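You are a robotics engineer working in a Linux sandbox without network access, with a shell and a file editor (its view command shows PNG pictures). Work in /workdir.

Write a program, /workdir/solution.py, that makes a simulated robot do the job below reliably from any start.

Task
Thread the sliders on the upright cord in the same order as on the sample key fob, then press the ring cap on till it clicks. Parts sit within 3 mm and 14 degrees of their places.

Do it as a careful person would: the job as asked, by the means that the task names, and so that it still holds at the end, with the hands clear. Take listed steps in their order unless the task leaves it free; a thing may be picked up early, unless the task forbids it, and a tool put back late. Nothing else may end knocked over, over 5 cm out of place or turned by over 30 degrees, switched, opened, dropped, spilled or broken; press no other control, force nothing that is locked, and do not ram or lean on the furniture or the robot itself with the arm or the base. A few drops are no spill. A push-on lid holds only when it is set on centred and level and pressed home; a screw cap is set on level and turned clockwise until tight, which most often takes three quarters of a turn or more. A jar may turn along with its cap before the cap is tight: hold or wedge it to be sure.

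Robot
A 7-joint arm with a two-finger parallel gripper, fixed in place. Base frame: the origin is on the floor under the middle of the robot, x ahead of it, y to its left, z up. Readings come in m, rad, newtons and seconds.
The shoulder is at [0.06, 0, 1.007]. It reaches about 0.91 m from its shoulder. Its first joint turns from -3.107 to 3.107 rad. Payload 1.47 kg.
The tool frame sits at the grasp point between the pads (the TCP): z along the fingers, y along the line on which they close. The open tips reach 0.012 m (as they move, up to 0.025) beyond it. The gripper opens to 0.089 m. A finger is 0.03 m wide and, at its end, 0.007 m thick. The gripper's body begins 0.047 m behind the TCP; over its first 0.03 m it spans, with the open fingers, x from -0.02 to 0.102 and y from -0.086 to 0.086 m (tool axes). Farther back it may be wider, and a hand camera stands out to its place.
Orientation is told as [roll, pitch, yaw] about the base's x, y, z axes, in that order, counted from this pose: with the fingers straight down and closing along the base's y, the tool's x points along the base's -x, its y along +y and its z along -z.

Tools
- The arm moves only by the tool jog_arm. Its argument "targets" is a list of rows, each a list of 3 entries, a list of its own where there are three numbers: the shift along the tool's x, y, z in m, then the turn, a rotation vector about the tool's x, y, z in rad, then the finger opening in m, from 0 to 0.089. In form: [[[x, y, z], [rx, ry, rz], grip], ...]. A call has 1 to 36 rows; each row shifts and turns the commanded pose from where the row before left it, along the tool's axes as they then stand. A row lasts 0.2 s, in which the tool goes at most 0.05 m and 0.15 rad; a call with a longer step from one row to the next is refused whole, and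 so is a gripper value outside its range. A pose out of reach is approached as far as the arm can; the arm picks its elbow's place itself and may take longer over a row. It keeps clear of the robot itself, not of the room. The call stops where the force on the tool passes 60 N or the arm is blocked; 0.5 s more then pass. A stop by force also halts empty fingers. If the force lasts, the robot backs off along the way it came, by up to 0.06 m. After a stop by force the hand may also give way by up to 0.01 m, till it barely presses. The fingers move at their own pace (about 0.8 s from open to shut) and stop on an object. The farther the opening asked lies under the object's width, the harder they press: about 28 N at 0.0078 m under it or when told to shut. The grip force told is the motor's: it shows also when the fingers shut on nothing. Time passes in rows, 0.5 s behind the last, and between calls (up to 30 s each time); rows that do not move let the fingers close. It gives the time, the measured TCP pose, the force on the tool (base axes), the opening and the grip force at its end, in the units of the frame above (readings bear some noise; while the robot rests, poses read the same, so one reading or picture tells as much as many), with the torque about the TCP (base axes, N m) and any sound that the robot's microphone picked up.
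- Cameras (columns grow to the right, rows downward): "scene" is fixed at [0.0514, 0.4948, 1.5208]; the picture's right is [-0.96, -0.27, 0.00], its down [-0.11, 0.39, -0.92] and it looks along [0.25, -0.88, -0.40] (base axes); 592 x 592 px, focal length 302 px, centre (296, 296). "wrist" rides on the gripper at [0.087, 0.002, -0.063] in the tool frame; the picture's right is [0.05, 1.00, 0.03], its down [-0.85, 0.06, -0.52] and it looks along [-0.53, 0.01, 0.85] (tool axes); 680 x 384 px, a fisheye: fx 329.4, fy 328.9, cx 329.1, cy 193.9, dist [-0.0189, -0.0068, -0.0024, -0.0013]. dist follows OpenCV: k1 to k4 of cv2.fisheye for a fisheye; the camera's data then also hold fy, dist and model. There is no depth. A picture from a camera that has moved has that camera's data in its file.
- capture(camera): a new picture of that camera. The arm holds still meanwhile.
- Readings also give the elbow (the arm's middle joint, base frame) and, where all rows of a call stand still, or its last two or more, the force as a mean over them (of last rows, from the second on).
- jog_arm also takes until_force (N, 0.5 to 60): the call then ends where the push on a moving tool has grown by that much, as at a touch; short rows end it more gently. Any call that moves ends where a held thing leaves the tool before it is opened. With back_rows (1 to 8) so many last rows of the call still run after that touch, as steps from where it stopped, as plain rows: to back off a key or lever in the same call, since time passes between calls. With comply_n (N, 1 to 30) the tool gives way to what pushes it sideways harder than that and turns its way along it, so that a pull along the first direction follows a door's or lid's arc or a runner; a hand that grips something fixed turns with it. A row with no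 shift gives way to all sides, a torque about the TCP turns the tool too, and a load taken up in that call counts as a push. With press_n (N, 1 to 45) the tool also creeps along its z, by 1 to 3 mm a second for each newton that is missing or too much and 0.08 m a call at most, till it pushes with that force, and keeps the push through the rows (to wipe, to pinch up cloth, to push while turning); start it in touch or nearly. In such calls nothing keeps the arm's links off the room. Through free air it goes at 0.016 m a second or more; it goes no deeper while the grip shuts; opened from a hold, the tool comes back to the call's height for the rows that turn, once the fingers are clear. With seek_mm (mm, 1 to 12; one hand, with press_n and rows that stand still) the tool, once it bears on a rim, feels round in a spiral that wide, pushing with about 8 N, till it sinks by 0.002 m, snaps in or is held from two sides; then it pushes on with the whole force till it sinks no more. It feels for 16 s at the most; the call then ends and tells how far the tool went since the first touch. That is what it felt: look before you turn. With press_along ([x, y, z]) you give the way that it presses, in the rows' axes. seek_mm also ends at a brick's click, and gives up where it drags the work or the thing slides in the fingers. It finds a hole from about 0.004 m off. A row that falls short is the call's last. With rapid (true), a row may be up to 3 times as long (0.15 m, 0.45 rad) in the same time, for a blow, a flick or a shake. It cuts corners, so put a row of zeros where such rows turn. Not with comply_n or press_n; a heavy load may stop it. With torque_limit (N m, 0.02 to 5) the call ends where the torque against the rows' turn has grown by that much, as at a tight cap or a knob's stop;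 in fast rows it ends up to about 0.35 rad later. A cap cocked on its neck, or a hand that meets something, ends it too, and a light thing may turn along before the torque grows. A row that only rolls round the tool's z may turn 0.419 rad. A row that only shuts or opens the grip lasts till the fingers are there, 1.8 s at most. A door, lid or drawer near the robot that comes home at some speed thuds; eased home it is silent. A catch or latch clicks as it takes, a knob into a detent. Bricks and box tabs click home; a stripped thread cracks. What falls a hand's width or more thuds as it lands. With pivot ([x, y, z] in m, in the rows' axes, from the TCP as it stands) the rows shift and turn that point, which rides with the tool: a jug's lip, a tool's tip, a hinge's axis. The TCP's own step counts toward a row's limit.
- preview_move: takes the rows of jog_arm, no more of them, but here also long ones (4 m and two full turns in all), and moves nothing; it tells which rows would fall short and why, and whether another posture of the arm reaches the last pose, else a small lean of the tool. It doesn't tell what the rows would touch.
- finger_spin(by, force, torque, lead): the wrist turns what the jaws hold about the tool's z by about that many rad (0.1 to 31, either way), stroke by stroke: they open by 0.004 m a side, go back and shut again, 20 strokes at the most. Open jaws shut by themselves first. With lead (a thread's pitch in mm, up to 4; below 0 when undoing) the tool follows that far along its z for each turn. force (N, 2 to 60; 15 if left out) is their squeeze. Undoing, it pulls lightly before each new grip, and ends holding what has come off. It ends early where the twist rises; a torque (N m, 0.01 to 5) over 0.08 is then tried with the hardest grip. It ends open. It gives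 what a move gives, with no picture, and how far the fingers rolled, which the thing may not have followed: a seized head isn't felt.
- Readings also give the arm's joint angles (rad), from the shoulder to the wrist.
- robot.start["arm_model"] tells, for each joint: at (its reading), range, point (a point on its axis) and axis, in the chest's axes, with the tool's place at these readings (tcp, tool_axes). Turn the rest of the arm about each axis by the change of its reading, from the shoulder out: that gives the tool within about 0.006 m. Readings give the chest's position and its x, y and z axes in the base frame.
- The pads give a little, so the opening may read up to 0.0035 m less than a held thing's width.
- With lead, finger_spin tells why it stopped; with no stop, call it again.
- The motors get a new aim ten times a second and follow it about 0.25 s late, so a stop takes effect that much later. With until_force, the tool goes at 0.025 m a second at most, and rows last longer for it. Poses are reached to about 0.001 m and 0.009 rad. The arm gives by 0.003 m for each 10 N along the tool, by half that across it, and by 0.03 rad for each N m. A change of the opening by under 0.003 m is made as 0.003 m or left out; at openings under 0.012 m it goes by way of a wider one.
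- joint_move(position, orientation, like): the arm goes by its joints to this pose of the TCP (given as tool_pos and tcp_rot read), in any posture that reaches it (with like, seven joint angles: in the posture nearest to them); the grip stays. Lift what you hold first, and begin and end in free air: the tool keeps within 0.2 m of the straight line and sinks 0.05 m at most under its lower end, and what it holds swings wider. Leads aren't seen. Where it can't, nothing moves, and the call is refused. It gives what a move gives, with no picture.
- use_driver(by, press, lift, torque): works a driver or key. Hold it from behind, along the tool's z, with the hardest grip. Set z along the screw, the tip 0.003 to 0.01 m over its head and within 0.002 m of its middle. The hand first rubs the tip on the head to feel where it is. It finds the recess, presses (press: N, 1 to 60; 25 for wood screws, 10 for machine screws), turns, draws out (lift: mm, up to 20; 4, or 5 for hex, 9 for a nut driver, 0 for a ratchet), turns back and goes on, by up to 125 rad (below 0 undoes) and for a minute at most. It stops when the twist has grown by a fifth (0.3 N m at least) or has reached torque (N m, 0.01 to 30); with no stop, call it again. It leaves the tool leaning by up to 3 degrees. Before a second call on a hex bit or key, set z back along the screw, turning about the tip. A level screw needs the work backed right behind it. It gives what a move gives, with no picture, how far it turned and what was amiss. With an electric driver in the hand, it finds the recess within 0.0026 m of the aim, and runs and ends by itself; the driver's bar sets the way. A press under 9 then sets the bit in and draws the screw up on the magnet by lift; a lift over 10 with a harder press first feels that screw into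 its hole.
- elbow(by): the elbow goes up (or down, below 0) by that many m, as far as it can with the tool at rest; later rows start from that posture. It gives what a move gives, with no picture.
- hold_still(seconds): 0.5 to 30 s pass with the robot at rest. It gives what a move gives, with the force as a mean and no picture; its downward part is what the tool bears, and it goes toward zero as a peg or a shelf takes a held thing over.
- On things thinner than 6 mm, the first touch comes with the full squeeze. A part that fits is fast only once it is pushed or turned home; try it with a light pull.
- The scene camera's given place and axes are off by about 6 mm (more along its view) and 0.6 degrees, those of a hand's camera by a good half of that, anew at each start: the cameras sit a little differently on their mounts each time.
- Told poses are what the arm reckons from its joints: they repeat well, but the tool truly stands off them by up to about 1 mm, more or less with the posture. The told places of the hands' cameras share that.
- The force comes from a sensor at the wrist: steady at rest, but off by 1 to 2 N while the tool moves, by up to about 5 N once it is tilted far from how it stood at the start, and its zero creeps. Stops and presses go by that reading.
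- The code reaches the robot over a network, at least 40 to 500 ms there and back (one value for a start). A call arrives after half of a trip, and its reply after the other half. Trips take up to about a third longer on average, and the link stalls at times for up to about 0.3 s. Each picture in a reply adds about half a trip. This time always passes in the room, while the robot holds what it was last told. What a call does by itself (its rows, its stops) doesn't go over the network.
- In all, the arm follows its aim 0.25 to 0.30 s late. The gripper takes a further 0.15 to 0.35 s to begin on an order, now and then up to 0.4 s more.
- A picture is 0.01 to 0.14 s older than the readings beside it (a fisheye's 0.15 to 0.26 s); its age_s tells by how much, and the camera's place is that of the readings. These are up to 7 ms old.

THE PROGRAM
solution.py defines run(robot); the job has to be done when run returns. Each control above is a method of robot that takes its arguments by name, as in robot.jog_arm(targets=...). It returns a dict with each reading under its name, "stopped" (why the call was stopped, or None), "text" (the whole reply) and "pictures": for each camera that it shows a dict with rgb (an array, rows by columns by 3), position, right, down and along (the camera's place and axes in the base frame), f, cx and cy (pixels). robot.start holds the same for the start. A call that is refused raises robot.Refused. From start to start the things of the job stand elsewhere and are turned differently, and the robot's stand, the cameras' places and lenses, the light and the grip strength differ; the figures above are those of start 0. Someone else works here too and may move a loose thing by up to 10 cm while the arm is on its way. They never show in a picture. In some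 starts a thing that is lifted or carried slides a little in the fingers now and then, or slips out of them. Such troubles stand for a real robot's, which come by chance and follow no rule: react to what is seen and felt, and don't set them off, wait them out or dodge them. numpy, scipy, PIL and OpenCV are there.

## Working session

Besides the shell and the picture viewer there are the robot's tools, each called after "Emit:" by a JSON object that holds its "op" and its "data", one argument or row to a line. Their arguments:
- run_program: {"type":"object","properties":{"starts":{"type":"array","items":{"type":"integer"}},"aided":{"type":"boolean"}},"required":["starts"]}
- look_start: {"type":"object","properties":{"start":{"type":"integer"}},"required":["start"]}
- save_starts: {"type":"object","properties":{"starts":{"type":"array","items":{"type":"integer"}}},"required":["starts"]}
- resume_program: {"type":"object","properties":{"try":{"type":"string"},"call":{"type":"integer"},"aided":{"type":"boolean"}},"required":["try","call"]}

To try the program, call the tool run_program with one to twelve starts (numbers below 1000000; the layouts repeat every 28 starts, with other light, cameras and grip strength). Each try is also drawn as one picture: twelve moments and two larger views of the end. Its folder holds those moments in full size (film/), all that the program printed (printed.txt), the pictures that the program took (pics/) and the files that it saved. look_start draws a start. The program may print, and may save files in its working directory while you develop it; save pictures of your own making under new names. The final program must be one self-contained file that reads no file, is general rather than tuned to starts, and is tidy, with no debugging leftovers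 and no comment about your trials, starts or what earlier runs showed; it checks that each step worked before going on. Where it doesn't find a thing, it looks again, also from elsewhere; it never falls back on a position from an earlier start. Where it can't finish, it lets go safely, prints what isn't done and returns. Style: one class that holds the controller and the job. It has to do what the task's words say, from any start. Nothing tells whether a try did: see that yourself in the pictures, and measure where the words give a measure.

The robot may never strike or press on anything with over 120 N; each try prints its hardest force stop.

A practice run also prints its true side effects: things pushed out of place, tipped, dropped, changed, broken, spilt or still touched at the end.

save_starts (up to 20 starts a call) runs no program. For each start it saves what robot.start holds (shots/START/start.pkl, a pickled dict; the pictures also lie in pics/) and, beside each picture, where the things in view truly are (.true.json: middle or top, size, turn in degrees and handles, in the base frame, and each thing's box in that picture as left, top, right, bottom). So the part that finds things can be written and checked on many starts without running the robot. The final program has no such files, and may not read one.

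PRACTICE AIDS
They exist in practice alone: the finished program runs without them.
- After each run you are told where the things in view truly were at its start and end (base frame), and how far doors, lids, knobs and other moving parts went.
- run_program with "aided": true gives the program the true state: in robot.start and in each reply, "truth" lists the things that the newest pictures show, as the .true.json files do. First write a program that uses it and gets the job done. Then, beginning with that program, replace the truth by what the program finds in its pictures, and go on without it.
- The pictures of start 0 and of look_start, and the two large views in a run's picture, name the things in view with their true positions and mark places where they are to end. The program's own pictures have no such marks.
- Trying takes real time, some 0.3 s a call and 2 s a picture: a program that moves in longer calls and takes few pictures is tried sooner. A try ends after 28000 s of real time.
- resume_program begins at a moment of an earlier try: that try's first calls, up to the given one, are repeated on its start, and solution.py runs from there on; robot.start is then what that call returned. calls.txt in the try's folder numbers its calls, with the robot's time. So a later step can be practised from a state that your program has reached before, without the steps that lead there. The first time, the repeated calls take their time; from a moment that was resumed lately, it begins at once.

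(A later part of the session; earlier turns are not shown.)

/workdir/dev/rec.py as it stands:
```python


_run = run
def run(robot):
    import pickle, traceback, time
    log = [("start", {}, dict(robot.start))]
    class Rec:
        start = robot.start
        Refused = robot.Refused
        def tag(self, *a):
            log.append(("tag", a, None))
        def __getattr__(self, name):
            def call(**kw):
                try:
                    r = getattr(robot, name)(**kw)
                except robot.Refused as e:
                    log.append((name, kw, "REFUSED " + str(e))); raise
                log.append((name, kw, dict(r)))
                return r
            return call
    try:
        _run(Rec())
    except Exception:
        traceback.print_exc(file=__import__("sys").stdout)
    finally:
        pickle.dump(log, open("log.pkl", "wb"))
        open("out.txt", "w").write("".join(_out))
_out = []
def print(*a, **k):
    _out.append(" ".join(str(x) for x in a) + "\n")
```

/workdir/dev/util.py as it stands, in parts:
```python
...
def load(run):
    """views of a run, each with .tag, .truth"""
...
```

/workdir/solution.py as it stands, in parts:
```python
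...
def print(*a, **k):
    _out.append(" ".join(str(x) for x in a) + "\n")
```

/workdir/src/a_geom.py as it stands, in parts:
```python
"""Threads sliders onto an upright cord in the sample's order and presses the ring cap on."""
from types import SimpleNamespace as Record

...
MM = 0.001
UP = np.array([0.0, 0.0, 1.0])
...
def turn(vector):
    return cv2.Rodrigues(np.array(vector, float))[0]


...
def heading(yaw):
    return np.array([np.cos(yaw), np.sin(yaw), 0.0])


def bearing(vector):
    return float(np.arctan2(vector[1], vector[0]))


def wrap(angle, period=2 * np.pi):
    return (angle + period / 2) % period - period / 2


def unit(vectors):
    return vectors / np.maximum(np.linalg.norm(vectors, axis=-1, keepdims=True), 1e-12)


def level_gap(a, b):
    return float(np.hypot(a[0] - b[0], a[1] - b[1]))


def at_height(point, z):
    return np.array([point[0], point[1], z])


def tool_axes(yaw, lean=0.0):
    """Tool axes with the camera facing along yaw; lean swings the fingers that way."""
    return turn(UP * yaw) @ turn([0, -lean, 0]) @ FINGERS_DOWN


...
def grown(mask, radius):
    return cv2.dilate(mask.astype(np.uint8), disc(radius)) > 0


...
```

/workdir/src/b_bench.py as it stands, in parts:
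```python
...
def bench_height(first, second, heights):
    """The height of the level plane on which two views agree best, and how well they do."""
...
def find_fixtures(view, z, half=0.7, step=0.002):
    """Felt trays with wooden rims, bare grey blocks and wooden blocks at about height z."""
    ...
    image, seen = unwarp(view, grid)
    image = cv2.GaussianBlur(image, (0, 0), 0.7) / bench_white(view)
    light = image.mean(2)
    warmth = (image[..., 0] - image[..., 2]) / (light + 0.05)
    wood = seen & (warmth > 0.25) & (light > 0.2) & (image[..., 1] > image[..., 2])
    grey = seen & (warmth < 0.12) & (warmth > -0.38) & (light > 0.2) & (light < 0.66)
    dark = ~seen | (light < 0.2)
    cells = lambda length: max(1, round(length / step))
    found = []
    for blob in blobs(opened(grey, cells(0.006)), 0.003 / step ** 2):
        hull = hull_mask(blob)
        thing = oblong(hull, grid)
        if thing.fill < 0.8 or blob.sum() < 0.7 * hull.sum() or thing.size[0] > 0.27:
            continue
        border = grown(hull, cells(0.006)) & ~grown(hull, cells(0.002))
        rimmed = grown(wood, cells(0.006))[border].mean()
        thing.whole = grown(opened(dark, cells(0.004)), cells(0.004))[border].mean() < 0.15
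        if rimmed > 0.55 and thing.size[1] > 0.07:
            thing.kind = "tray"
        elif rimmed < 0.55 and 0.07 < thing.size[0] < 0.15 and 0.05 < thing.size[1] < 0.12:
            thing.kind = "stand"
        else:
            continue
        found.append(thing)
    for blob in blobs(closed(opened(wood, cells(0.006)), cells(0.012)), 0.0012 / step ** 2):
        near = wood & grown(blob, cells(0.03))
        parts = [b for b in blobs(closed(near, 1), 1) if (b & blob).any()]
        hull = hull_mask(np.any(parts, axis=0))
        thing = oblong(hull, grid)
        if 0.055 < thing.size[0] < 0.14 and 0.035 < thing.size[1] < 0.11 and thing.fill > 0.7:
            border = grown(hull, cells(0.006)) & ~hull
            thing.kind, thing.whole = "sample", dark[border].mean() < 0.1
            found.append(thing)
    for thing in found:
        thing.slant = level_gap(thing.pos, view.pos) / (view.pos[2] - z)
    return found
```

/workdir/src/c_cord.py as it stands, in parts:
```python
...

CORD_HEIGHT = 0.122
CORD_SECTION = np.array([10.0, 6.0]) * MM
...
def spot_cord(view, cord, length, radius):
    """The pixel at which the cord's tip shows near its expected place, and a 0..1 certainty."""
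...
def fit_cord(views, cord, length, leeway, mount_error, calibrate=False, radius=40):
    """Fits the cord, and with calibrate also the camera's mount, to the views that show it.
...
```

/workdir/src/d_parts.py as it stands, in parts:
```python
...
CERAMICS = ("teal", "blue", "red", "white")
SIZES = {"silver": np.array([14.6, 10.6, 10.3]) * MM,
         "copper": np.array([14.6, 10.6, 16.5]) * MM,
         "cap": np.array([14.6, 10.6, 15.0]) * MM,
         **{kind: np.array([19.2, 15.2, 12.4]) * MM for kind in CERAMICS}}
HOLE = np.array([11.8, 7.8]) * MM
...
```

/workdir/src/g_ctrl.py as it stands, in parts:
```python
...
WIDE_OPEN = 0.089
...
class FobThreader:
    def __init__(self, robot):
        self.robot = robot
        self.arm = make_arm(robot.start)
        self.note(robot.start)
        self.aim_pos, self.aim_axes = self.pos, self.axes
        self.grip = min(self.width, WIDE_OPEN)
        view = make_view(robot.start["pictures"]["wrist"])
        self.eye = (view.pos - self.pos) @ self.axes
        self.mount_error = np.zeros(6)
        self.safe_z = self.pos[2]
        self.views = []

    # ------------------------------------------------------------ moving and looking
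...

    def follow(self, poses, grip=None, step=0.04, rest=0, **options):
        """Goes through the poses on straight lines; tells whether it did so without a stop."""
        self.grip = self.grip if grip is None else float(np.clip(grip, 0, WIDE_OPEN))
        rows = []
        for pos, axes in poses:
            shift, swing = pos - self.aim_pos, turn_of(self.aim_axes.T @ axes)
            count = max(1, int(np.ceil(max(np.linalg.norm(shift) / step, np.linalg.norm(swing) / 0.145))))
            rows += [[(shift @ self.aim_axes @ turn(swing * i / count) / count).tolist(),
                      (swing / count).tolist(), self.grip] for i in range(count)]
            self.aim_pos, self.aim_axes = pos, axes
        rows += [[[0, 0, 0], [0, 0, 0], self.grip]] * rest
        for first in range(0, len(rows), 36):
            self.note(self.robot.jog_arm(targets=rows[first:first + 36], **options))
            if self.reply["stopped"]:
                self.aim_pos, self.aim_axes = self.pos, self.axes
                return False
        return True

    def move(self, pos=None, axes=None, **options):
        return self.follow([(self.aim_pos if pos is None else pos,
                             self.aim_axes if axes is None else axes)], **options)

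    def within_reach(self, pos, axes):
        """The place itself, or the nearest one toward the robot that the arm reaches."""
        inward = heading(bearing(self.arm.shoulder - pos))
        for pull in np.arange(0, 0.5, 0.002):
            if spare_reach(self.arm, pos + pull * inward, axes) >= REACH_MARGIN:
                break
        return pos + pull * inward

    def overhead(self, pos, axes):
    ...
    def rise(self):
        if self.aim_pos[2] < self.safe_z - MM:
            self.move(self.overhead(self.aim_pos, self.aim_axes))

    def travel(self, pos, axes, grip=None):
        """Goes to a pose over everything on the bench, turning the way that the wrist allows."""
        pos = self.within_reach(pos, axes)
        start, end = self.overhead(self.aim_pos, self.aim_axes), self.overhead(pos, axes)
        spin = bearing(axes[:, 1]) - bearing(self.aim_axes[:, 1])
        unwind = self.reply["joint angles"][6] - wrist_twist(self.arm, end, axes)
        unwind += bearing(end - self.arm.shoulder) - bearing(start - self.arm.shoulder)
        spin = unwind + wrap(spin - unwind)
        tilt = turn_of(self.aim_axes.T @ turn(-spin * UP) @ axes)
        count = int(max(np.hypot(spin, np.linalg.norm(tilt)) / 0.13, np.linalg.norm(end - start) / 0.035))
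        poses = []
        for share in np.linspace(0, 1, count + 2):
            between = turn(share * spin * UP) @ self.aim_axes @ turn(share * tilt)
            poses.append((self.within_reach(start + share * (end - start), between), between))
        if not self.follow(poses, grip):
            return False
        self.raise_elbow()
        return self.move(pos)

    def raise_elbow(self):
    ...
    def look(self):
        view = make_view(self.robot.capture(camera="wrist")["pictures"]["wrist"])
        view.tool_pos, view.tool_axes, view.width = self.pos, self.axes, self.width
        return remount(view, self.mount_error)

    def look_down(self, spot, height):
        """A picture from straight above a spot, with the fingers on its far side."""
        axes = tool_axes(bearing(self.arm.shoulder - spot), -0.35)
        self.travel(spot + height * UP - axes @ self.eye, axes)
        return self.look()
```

View /workdir/dev/a.png

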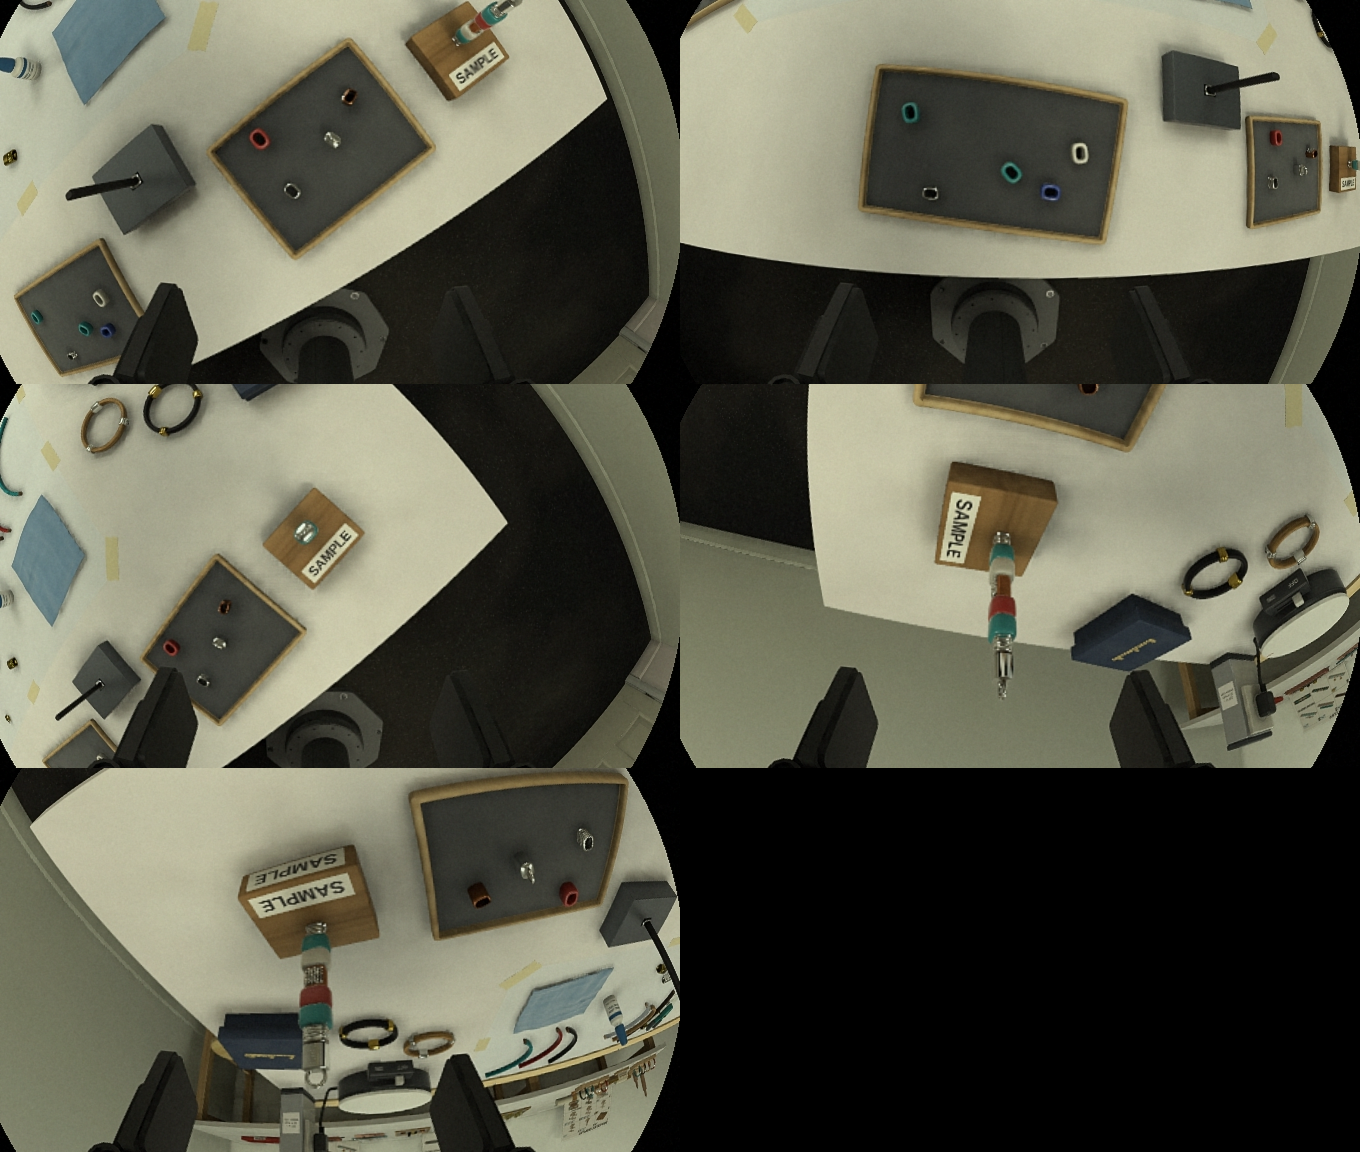

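```bash
cd /workdir && awk '/def job/,/^def run/' runs/008_start25/solution.py | head -70; python3 - <<'E'
import json,glob,pickle,numpy as np
for s in range(28):
    T=[]
    for f in glob.glob(f'/workdir/shots/{s}/pics/*.true.json'):
        d=json.load(open(f)); T+= d if isinstance(d,list) else d.get('things',[])
    st=pickle.load(open(f'/workdir/shots/{s}/start.pkl','rb'))
    g=lambda n:[np.round(t['centre'][:2],2).tolist() for t in T if n in t['name']][:1]
    print(s,np.round(st['tool_pos'],2),'cord',g('upright'),'samp',g('sample'),'find',g('findings'),'bead',g('bead tray'))
print(sorted({t['name'] for t in T}))
E
```

```text
    def job(self):
        self.travel(self.pos, tool_axes(bearing(self.arm.shoulder - self.pos), -0.35), grip=0.02)
        az = bearing(self.pos - self.arm.shoulder)
        views = [self.look_down(at_height(self.arm.shoulder + 0.58 * heading(az + d), self.safe_z), 0.09) for d in (-0.08, 0.08)]
        z, q = bench_height(*views, self.safe_z - np.arange(0.15, 0.6, 0.015))
        z, q = bench_height(*views, z + np.arange(-0.014, 0.015, 0.002))
        print('bench', z, q)
        self.safe_z = z + 0.21
        F = [f for v in views for f in find_fixtures(v, z)]
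        def show(F): print(' | '.join('%s%s %.3f,%.3f %dx%d %.1f' % (f.kind[:3], '' if f.whole else '?', *f.pos[:2], *f.size * 1e3, np.degrees(f.yaw)) for f in F))
        show(F)
        near = lambda F, k, p: min([f for f in F if f.kind == k], key=lambda f: level_gap(f.pos, p))
        st = near(F, 'stand', self.arm.shoulder)
        self.robot.tag('stand')
        v = self.look_down(st.pos, 0.33)
        F2 = find_fixtures(v, z + 0.022, .1, .0007); show(F2)
        F3 = find_fixtures(v, z); show(F3)
        st = near(F2, 'stand', st.pos)
        yaw = bearing(self.arm.shoulder - st.pos); yaw += wrap(st.yaw + np.pi / 2 - yaw, np.pi)
        tip = at_height(st.pos, z + 0.125)
        self.robot.tag('cord', st, yaw, z)
        self.travel(tip + 0.085 * UP, tool_axes(yaw), grip=WIDE_OPEN); self.look()
        for dy, lean, off in [(0, -.5, (0, 0, .03)), (0, 0, (0, 0, .025)), (.8, 0, (0, 0, .025)), (np.pi / 2, 0, (0, 0, .025)), (np.pi / 2, 0, (.045, 0, .025)),
                              (0, 0, (.03, .05, .03)), (0, 0, (.03, -.05, .03)), (-.8, 0, (0, 0, .025)), (-np.pi / 2, 0, (0, 0, .025)), (-np.pi / 2, 0, (.045, 0, .025))]:
            axes = tool_axes(yaw + dy, lean)
            self.move(self.within_reach(tip + turn(UP * (yaw + dy)) @ np.array(off), axes), axes, rest=2); self.look()
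            print(self.reply['joint angles'])
        trays = sorted([f for f in F3 if f.kind == 'tray'], key=lambda f: level_gap(f.pos, st.pos))[:2]
        self.robot.tag('trays', trays)
        for t in trays:
            v = self.look_down(t.pos, 0.28); G = find_fixtures(v, z); show(G); F += G
        sa = min([f for f in F if f.kind == 'sample'], key=lambda f: f.slant)
        self.robot.tag('sample', sa)
        v = self.look_down(sa.pos, 0.33)
        G = find_fixtures(v, z + .018, .1, .001); show(G); sa = near(G, 'sample', sa.pos)
        self.robot.tag('sample2', sa)
        az = bearing(sa.pos - self.arm.shoulder)
        for d in (-0.5, 0.5):
            axes = tool_axes(az + d, 0.45)
            eye = at_height(sa.pos - 0.16 * heading(az + d), z + 0.16)
            self.travel(eye - axes @ self.eye, axes); self.look()
        self.rise()


def run(robot):
0 [ 0.38 -0.37  1.16] cord [[0.66, -0.25]] samp [] find [[0.6, -0.38]] bead []
1 [0.39 0.05 1.14] cord [[0.61, -0.18]] samp [] find [] bead [[0.58, 0.04]]
2 [ 0.4  -0.2   1.19] cord [[0.68, -0.27]] samp [] find [] bead []
3 [ 0.35 -0.3   1.16] cord [[0.67, -0.27]] samp [] find [[0.61, -0.42]] bead []
4 [ 0.37 -0.12  1.12] cord [[0.63, -0.29]] samp [] find [] bead [[0.57, -0.1]]
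5 [ 0.36 -0.29  1.09] cord [[0.66, -0.09]] samp [[0.68, -0.43]] find [[0.64, -0.23]] bead []
6 [0.39 0.08 1.16] cord [[0.57, 0.32]] samp [] find [] bead []
7 [0.39 0.04 1.12] cord [[0.73, -0.08]] samp [] find [] bead [[0.66, 0.12]]
8 [ 0.44 -0.07  1.11] cord [[0.76, -0.06]] samp [] find [[0.71, -0.2]] bead [[0.7, 0.13]]
9 [0.41 0.03 1.13] cord [] samp [] find [] bead [[0.57, -0.06]]
10 [0.45 0.09 1.15] cord [[0.67, -0.07]] samp [] find [] bead [[0.61, 0.15]]
11 [ 0.25 -0.41  1.18] cord [] samp [] find [] bead []
12 [ 0.41 -0.02  1.19] cord [[0.56, -0.24]] samp [] find [] bead [[0.54, -0.02]]
13 [0.37 0.14 1.1 ] cord [] samp [] find [] bead [[0.58, -0.04]]
14 [ 0.29 -0.44  1.1 ] cord [[0.56, -0.23]] samp [[0.48, -0.56]] find [[0.46, -0.42]] bead []
15 [0.34 0.19 1.16] cord [] samp [] find [] bead []
16 [ 0.2  -0.37  1.12] cord [] samp [[0.48, -0.52]] find [[0.48, -0.34]] bead []
17 [0.39 0.03 1.18] cord [] samp [] find [] bead [[0.61, -0.05]]
18 [ 0.34 -0.34  1.19] cord [[0.62, -0.27]] samp [] find [] bead []
19 [ 0.35 -0.14  1.18] cord [[0.65, -0.22]] samp [] find [] bead [[0.57, -0.02]]
20 [ 0.33 -0.21  1.17] cord [[0.58, -0.28]] samp [] find [[0.49, -0.41]] bead [[0.54, -0.09]]
21 [ 0.38 -0.24  1.16] cord [[0.58, -0.15]] samp [] find [[0.53, -0.3]] bead []
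22 [0.29 0.13 1.19] cord [] samp [] find [] bead []
23 [ 0.36 -0.06  1.18] cord [] samp [] find [] bead [[0.49, -0.16]]
24 [ 0.41 -0.14  1.1 ] cord [[0.63, -0.24]] samp [] find [[0.54, -0.4]] bead [[0.57, -0.04]]
25 [ 0.38 -0.09  1.09] cord [[0.63, -0.24]] samp [] find [[0.55, -0.39]] bead [[0.58, -0.03]]
26 [ 0.27 -0.36  1.1 ] cord [[0.55, -0.26]] samp [[0.43, -0.61]] find [[0.52, -0.42]] bead []
27 [0.33 0.21 1.12] cord [] samp [] find [] bead [[0.52, 0.08]]
['bead tray', 'blue ceramic slider', 'copper crystal slider', 'red ceramic slider', 'ring cap', 'silver grooved slider', 'teal ceramic slider', 'white ceramic slider']
```

```bash
cd /workdir && ls runs/010_start5/film && python3 - <<'E'
import cv2,glob,numpy as np
fs=sorted(glob.glob('/workdir/runs/010_start5/film/*'))
ims=[cv2.imread(f) for f in fs]
print([i.shape for i in ims])
E
python3 -c "
import cv2
i=cv2.imread('/workdir/runs/010_start5/film.png'); print(i.shape)"
```

```text
00_0s.png
01_17s.png
02_37s.png
03_64s.png
04_82s.png
05_99s.png
06_118s.png
07_145s.png
08_181s.png
09_230s.png
10_282s.png
11_329s.png
[(400, 640, 3), (400, 640, 3), (400, 640, 3), (400, 640, 3), (400, 640, 3), (400, 640, 3), (400, 640, 3), (400, 640, 3), (400, 640, 3), (400, 640, 3), (400, 640, 3), (400, 640, 3)]
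(1000, 1280, 3)
```

View /workdir/runs/010_start5/film.png

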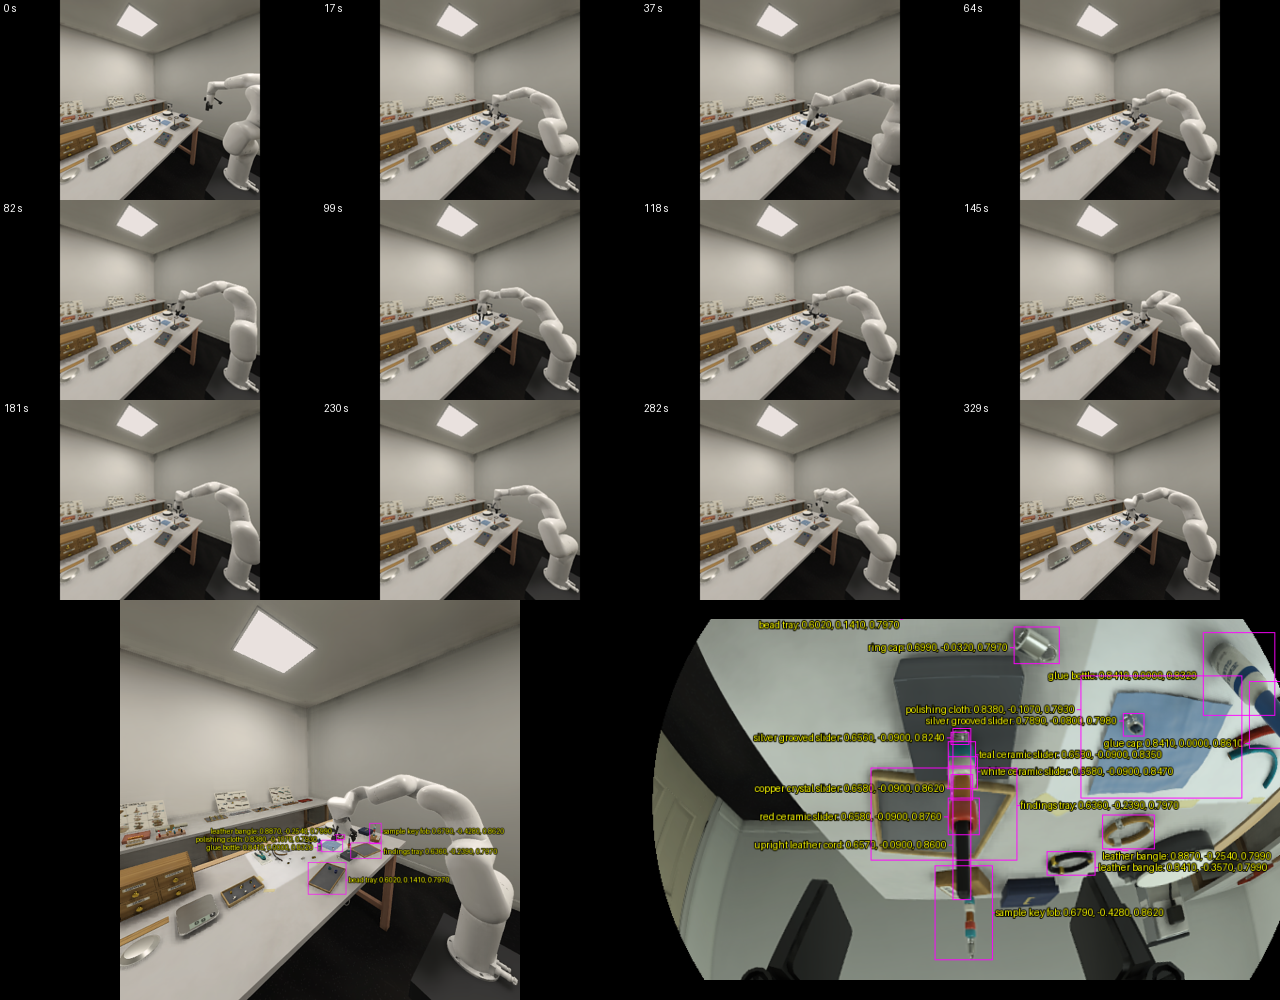

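```bash
cd /workdir && grep -h '^bench' runs/*/out.txt runs/*/printed.txt 2>/dev/null | head; python3 - <<'E'
import re
s=open('/workdir/src/g_ctrl.py').read()
s=s.replace('''    def follow(self, poses, grip=None, step=0.04, rest=0, **options):''','''    def follow(self, poses, grip=None, step=0.04, rest=2, **options):''')
s=s.replace('''    def move(self, pos=None, axes=None, **options):
        return self.follow([(self.aim_pos if pos is None else pos,
                             self.aim_axes if axes is None else axes)], **options)
''','''    def move(self, pos=None, axes=None, **options):
        return self.follow([(self.aim_pos if pos is None else pos,
                             self.aim_axes if axes is None else axes)], **options)

    def feel(self, shift, force, step):
        """Shifts the tool straight until it meets that force; tells whether it went all the way."""
        start, axes, way = self.aim_pos, self.aim_axes, unit(shift)
        if self.move(start + shift, step=step, rest=0, until_force=force):
            return True
        self.aim_pos, self.aim_axes = start + way * ((self.pos - start) @ way), axes
        return False
''')
s=s.replace('''        if not self.follow(poses, grip):
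            return False
        self.raise_elbow()
        return self.move(pos)
''','''        if not self.follow(poses, grip, rest=0):
            raise RuntimeError("the arm was stopped on its way")
        self.raise_elbow()
        if not self.move(pos, step=0.03):
            raise RuntimeError("the arm was stopped on its way down")
''')
s=s.replace("        self.views = []\n","        self.fixtures = []\n        self.cord = None\n")
open('/workdir/src/g_ctrl.py','w').write(s.rstrip('\n')+'\n')
s=open('/workdir/src/d_parts.py').read()
s=s.replace('[14.6, 10.6, 10.3]','[14.6, 10.8, 10.3]').replace('[14.6, 10.6, 16.5]','[14.6, 10.8, 16.5]').replace('[14.6, 10.6, 15.0]','[14.6, 10.8, 15.0]').replace('[19.2, 15.2, 12.4]','[19.2, 15.4, 12.4]')
open('/workdir/src/d_parts.py','w').write(s)
s=open('/workdir/src/b_bench.py').read()
s=s.replace('''            border = grown(hull, cells(0.006)) & ~hull
            thing.kind, thing.whole = "sample", dark[border].mean() < 0.1
            found.append(thing)
''','''            if on_bench(hull):
                thing.kind, thing.whole = "sample", True
                found.append(thing)
''')
s=s.replace('''        elif rimmed < 0.55 and 0.07 < thing.size[0] < 0.15 and 0.05 < thing.size[1] < 0.12:''','''        elif on_bench(hull) and 0.07 < thing.size[0] < 0.15 and 0.05 < thing.size[1] < 0.12:''')
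s=s.replace('''    found = []
''','''    on_bench = lambda hull: (light[grown(hull, cells(0.024)) & ~grown(hull, cells(0.008))] > 0.62).mean() > 0.4
    found = []
''')
open('/workdir/src/b_bench.py','w').write(s)
E
cat > src/h_survey.py <<'E'

    # ------------------------------------------------------------ finding the fixtures

    def sweep(self):
        """Spots on the bench in front of the robot, beginning near the hand."""
        azimuth = bearing(self.pos - self.arm.shoulder)
        return [at_height(self.arm.shoulder + 0.58 * heading(azimuth + swing), self.bench_z)
                for swing in (0.0, -0.4, 0.4, -0.8, 0.8, -1.2, 1.2) if abs(azimuth + swing) < 1.4]

    def find_bench(self):
        self.travel(self.pos, tool_axes(bearing(self.arm.shoulder - self.pos), LOOK_LEAN), grip=0.02)
        self.bench_z = self.safe_z
        for spot in self.sweep():
            side = 0.045 * np.cross(UP, heading(bearing(spot - self.arm.shoulder)))
            views = [self.look_down(place, 0.09) for place in (spot - side, spot + side)]
            z, _ = bench_height(*views, self.safe_z - np.arange(0.15, 0.6, 0.015))
            z, match = bench_height(*views, z + np.arange(-0.014, 0.015, 0.002))
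            self.fixtures = [thing for view in views for thing in find_fixtures(view, z)]
            print("bench", z, match, show(self.fixtures))  #DBG
            if match > 0.4 and any(thing.kind == "tray" for thing in self.fixtures):
                self.bench_z, self.safe_z = z, z + 0.21
                return
        raise RuntimeError("no bench with trays was found")

    def survey(self, spot, height=0.33):
        """Looks down on a spot; what shows there replaces what was known of it."""
        view = self.look_down(at_height(spot, self.bench_z), height)
        fresh = find_fixtures(view, self.bench_z)
        print("survey", np.round(spot, 3), show(fresh))  #DBG
        self.fixtures = [thing for thing in self.fixtures if level_gap(thing.pos, view.pos) > 0.08] + fresh
        return view

    def known(self, kind):
        """The fixtures of a kind seen so far, each as its steepest view showed it."""
        best = []
        for thing in sorted(self.fixtures, key=lambda thing: thing.slant - thing.whole):
            if thing.kind == kind and all(level_gap(thing.pos, other.pos) > 0.08 for other in best):
                best.append(thing)
        return best

    def candidates(self, kind, top, doubt, lookouts):
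        """Yields likely fixtures as seen from straight above, and looks round for more."""
        tried = []
        for lookout in [None, *lookouts]:
            if lookout is not None:
                self.survey(lookout)
            while True:
                fresh = [thing for thing in self.known(kind) if doubt(thing) < 1
                         and all(level_gap(thing.pos, place) > 0.06 for place in tried)]
                if not fresh:
                    break
                tried.append(min(fresh, key=doubt).pos)
                view = self.survey(tried[-1])
                for thing in find_fixtures(view, self.bench_z + top, 0.2, MM):
                    if thing.kind == kind and level_gap(thing.pos, tried[-1]) < 0.06:
                        tried.append(thing.pos)
                        yield thing
                        break

    def front_yaw(self, thing):
        """The bearing of that long side of an oblong thing which faces the robot."""
        toward = bearing(self.arm.shoulder - thing.pos)
        return toward + wrap(thing.yaw + np.pi / 2 - toward, np.pi)

    def find_cord(self):
        def doubt(stand):
            gaps = sorted(level_gap(stand.pos, tray.pos) for tray in self.known("tray")) + [1.0, 1.0]
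            return (gaps[0] + min(gaps[1], 0.3)) / 0.62

        for stand in self.candidates("stand", STAND_HEIGHT, doubt, self.sweep()):
            if self.measure_cord(stand):
                return
        raise RuntimeError("the upright cord was not found")

    def measure_cord(self, stand):
        """Fits the cord to views from all round; the first time, the camera's mount too."""
        self.robot.tag("cord", stand)
        yaw = self.front_yaw(stand)
        first = self.cord is None
        guess = Record(pos=at_height(stand.pos, self.bench_z + CORD_HEIGHT * self.scale),
                       axes=turn(UP * (yaw + np.pi / 2)), scale=self.scale)
        length = min(0.05, self.bare_length() - 0.003)
        self.travel(guess.pos + 0.085 * UP, tool_axes(yaw), grip=WIDE_OPEN)
        views = [self.look()]
        print("first sight", spot_cord(views[0], guess, length, 40)[1])  #DBG
        if spot_cord(views[0], guess, length, 40)[1] < 0.4:
            return False
        for swing, lean, offset in CORD_VIEWS:
            axes = tool_axes(yaw + swing, lean)
            self.move(self.within_reach(guess.pos + turn(UP * (yaw + swing)) @ offset, axes), axes)
            views.append(self.look())
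        leeway = [0.02, 0.02, 0.02, 0.02, 0.02, 0.1, 0.08] if first else [0.02, 0.02, MM, 0, 0, 0.2, 0]
        cord, error = fit_cord(views, guess, length, leeway, self.mount_error, first, 60)
        print("cord", cord and (np.round(cord.pos, 4), np.round(cord.axes[:, 2], 3), cord.scale, cord.miss), np.round(error * 1e3, 1))  #DBG
        if cord is None:
            return False
        self.robot.tag("cal", cord, error)
        self.cord, self.stand, self.mount_error, self.scale = cord, stand, error, cord.scale
        if first:
            self.bench_z, self.safe_z = cord.pos[2] - CORD_HEIGHT * cord.scale, cord.pos[2] + 0.07
        return True

    def along_row(self, *distances):
        return [self.cord.pos + distance * self.cord.axes[:, 0] for distance in distances]

    def find_trays(self):
        doubt = lambda tray: level_gap(tray.pos, self.cord.pos) / 0.36
        self.trays = list(islice(self.candidates("tray", RIM_HEIGHT, doubt, self.along_row(0.2, -0.2, 0.0)), 2))
        if not self.trays:
            raise RuntimeError("no tray was found beside the cord")
E
cat > src/e_const.py <<'E'


LOOK_LEAN = -0.35
STAND_HEIGHT = 0.024
RIM_HEIGHT = 0.0118
FELT_HEIGHT = 0.005
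CORD_FREE = 0.099
CORD_VIEWS = [(0.0, -0.5, (0, 0, 0.035)), (0.0, 0.0, (0, 0, 0.03)), (0.8, 0.0, (0, 0, 0.03)),
              (1.57, 0.0, (0, 0, 0.03)), (1.57, 0.0, (0.045, 0, 0.03)),
              (0.0, 0.0, (0.03, 0.05, 0.04)), (0.0, 0.0, (0.03, -0.05, 0.04)),
              (-0.8, 0.0, (0, 0, 0.035)), (-1.57, 0.0, (0, 0, 0.03)), (-1.57, 0.0, (0.045, 0, 0.03))]
E
sed -i 's/^CORD_HEIGHT = 0.122/CORD_HEIGHT = 0.1274/' src/c_cord.py
sed -i 's/^from types import SimpleNamespace as Record/from itertools import islice, product\nfrom types import SimpleNamespace as Record/' src/a_geom.py
sed -i 's/spot), -0.35)/spot), LOOK_LEAN)/; s/        self.cord = None/        self.cord = None\n        self.scale = 1.0\n        self.threaded = []/' src/g_ctrl.py
cat >> dev/rec.py <<'E'
def show(F): return ' | '.join('%s%s %.3f,%.3f %dx%d %.0f' % (f.kind[:3], '' if f.whole else '?', *f.pos[:2], *f.size * 1e3, np.degrees(f.yaw)) for f in F)
E
sed -i 's/traceback.print_exc(file=__import__("sys").stdout)/print(traceback.format_exc()); __import__("builtins").print(traceback.format_exc()[-300:])/' dev/rec.py
cat > /tmp/job.py <<'E'

    def bare_length(self):
        return (CORD_FREE - sum(SIZES[kind][2] for kind in self.threaded)) * self.scale

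    def job(self):
        self.find_bench()
        self.find_cord()
        self.robot.tag('findtrays')
        self.find_trays()
        for tray in self.trays:
            self.robot.tag('tray', tray)
            yaw = self.front_yaw(tray); axes = tool_axes(yaw, LOOK_LEAN)
            for off, h in [((0, 0), .205), ((.03, .05), .235), ((-.03, -.05), .235)]:
                p = at_height(tray.pos, self.bench_z + h) + turn(UP * yaw)[:, :2] @ off - axes @ self.eye
                self.travel(p, axes) if off == (0, 0) else self.move(p)
                self.look()
        self.robot.tag('findsample')
        doubt = lambda s: level_gap(s.pos, self.cord.pos) / 0.6 + any(level_gap(s.pos, t.pos) < 0.1 for t in self.trays)
        small = min(self.trays, key=lambda t: t.size[0])
        side = np.sign((small.pos - self.cord.pos) @ self.cord.axes[:, 0])
        for sample in self.candidates('sample', 0.02, doubt, self.along_row(.36 * side, -.4 * side)):
            self.robot.tag('sample', sample)
            front = bearing(-self.cord.axes[:, 1]); az = bearing(sample.pos - self.arm.shoulder)
            tw = wrap(front + np.pi - az); print('sample', show([sample]), 'tw', tw)
            mid = np.sign(tw) * max(abs(tw), 0.55)
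            for d in (mid - 0.27, mid + 0.27):
                axes = tool_axes(az + d, 0.55)
                eye = at_height(sample.pos - 0.15 * heading(az + d), self.bench_z + 0.135)
                self.travel(eye - axes @ self.eye, axes); self.look(); print(self.reply['joint angles'], (self.pos - self.aim_pos).round(4))
            break
        self.rise()


def run(robot):
    FobThreader(robot).job()
E
cat src/*.py /tmp/job.py dev/rec.py > solution.py; python3 -c "import solution"
python3 - <<'E'
exec(open('/workdir/dev/util.py').read())
# where are fingers in sample pose
axes=tool_axes(0,0.55); eye=np.array([-0.15,0,0.135]); tcp=eye-axes@np.array([.087,.002,-.063])
print(tcp, tcp+axes@[0,0,.012], tcp+axes@[-.02,0,-.047], tcp+axes@[.02,0,-.047], tcp+axes@[.115,0,-.047])
E
```

```text
bench 0.8190000000000002 0.8751177
bench 0.7958000000000001 0.7146316
bench 0.8064000000000002 0.9016811
bench 0.8022000000000001 0.85636425
bench 0.8219000000000002 0.7896963
bench 0.7952000000000001 0.8882479
bench 0.8042000000000002 0.9096153
[-0.04290107 -0.002       0.12676474] [-0.03662882 -0.002       0.11653445] [-0.05041688 -0.002       0.17728714] [-0.08451786 -0.002       0.15637965] [-0.16550769 -0.002       0.10672437]
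```

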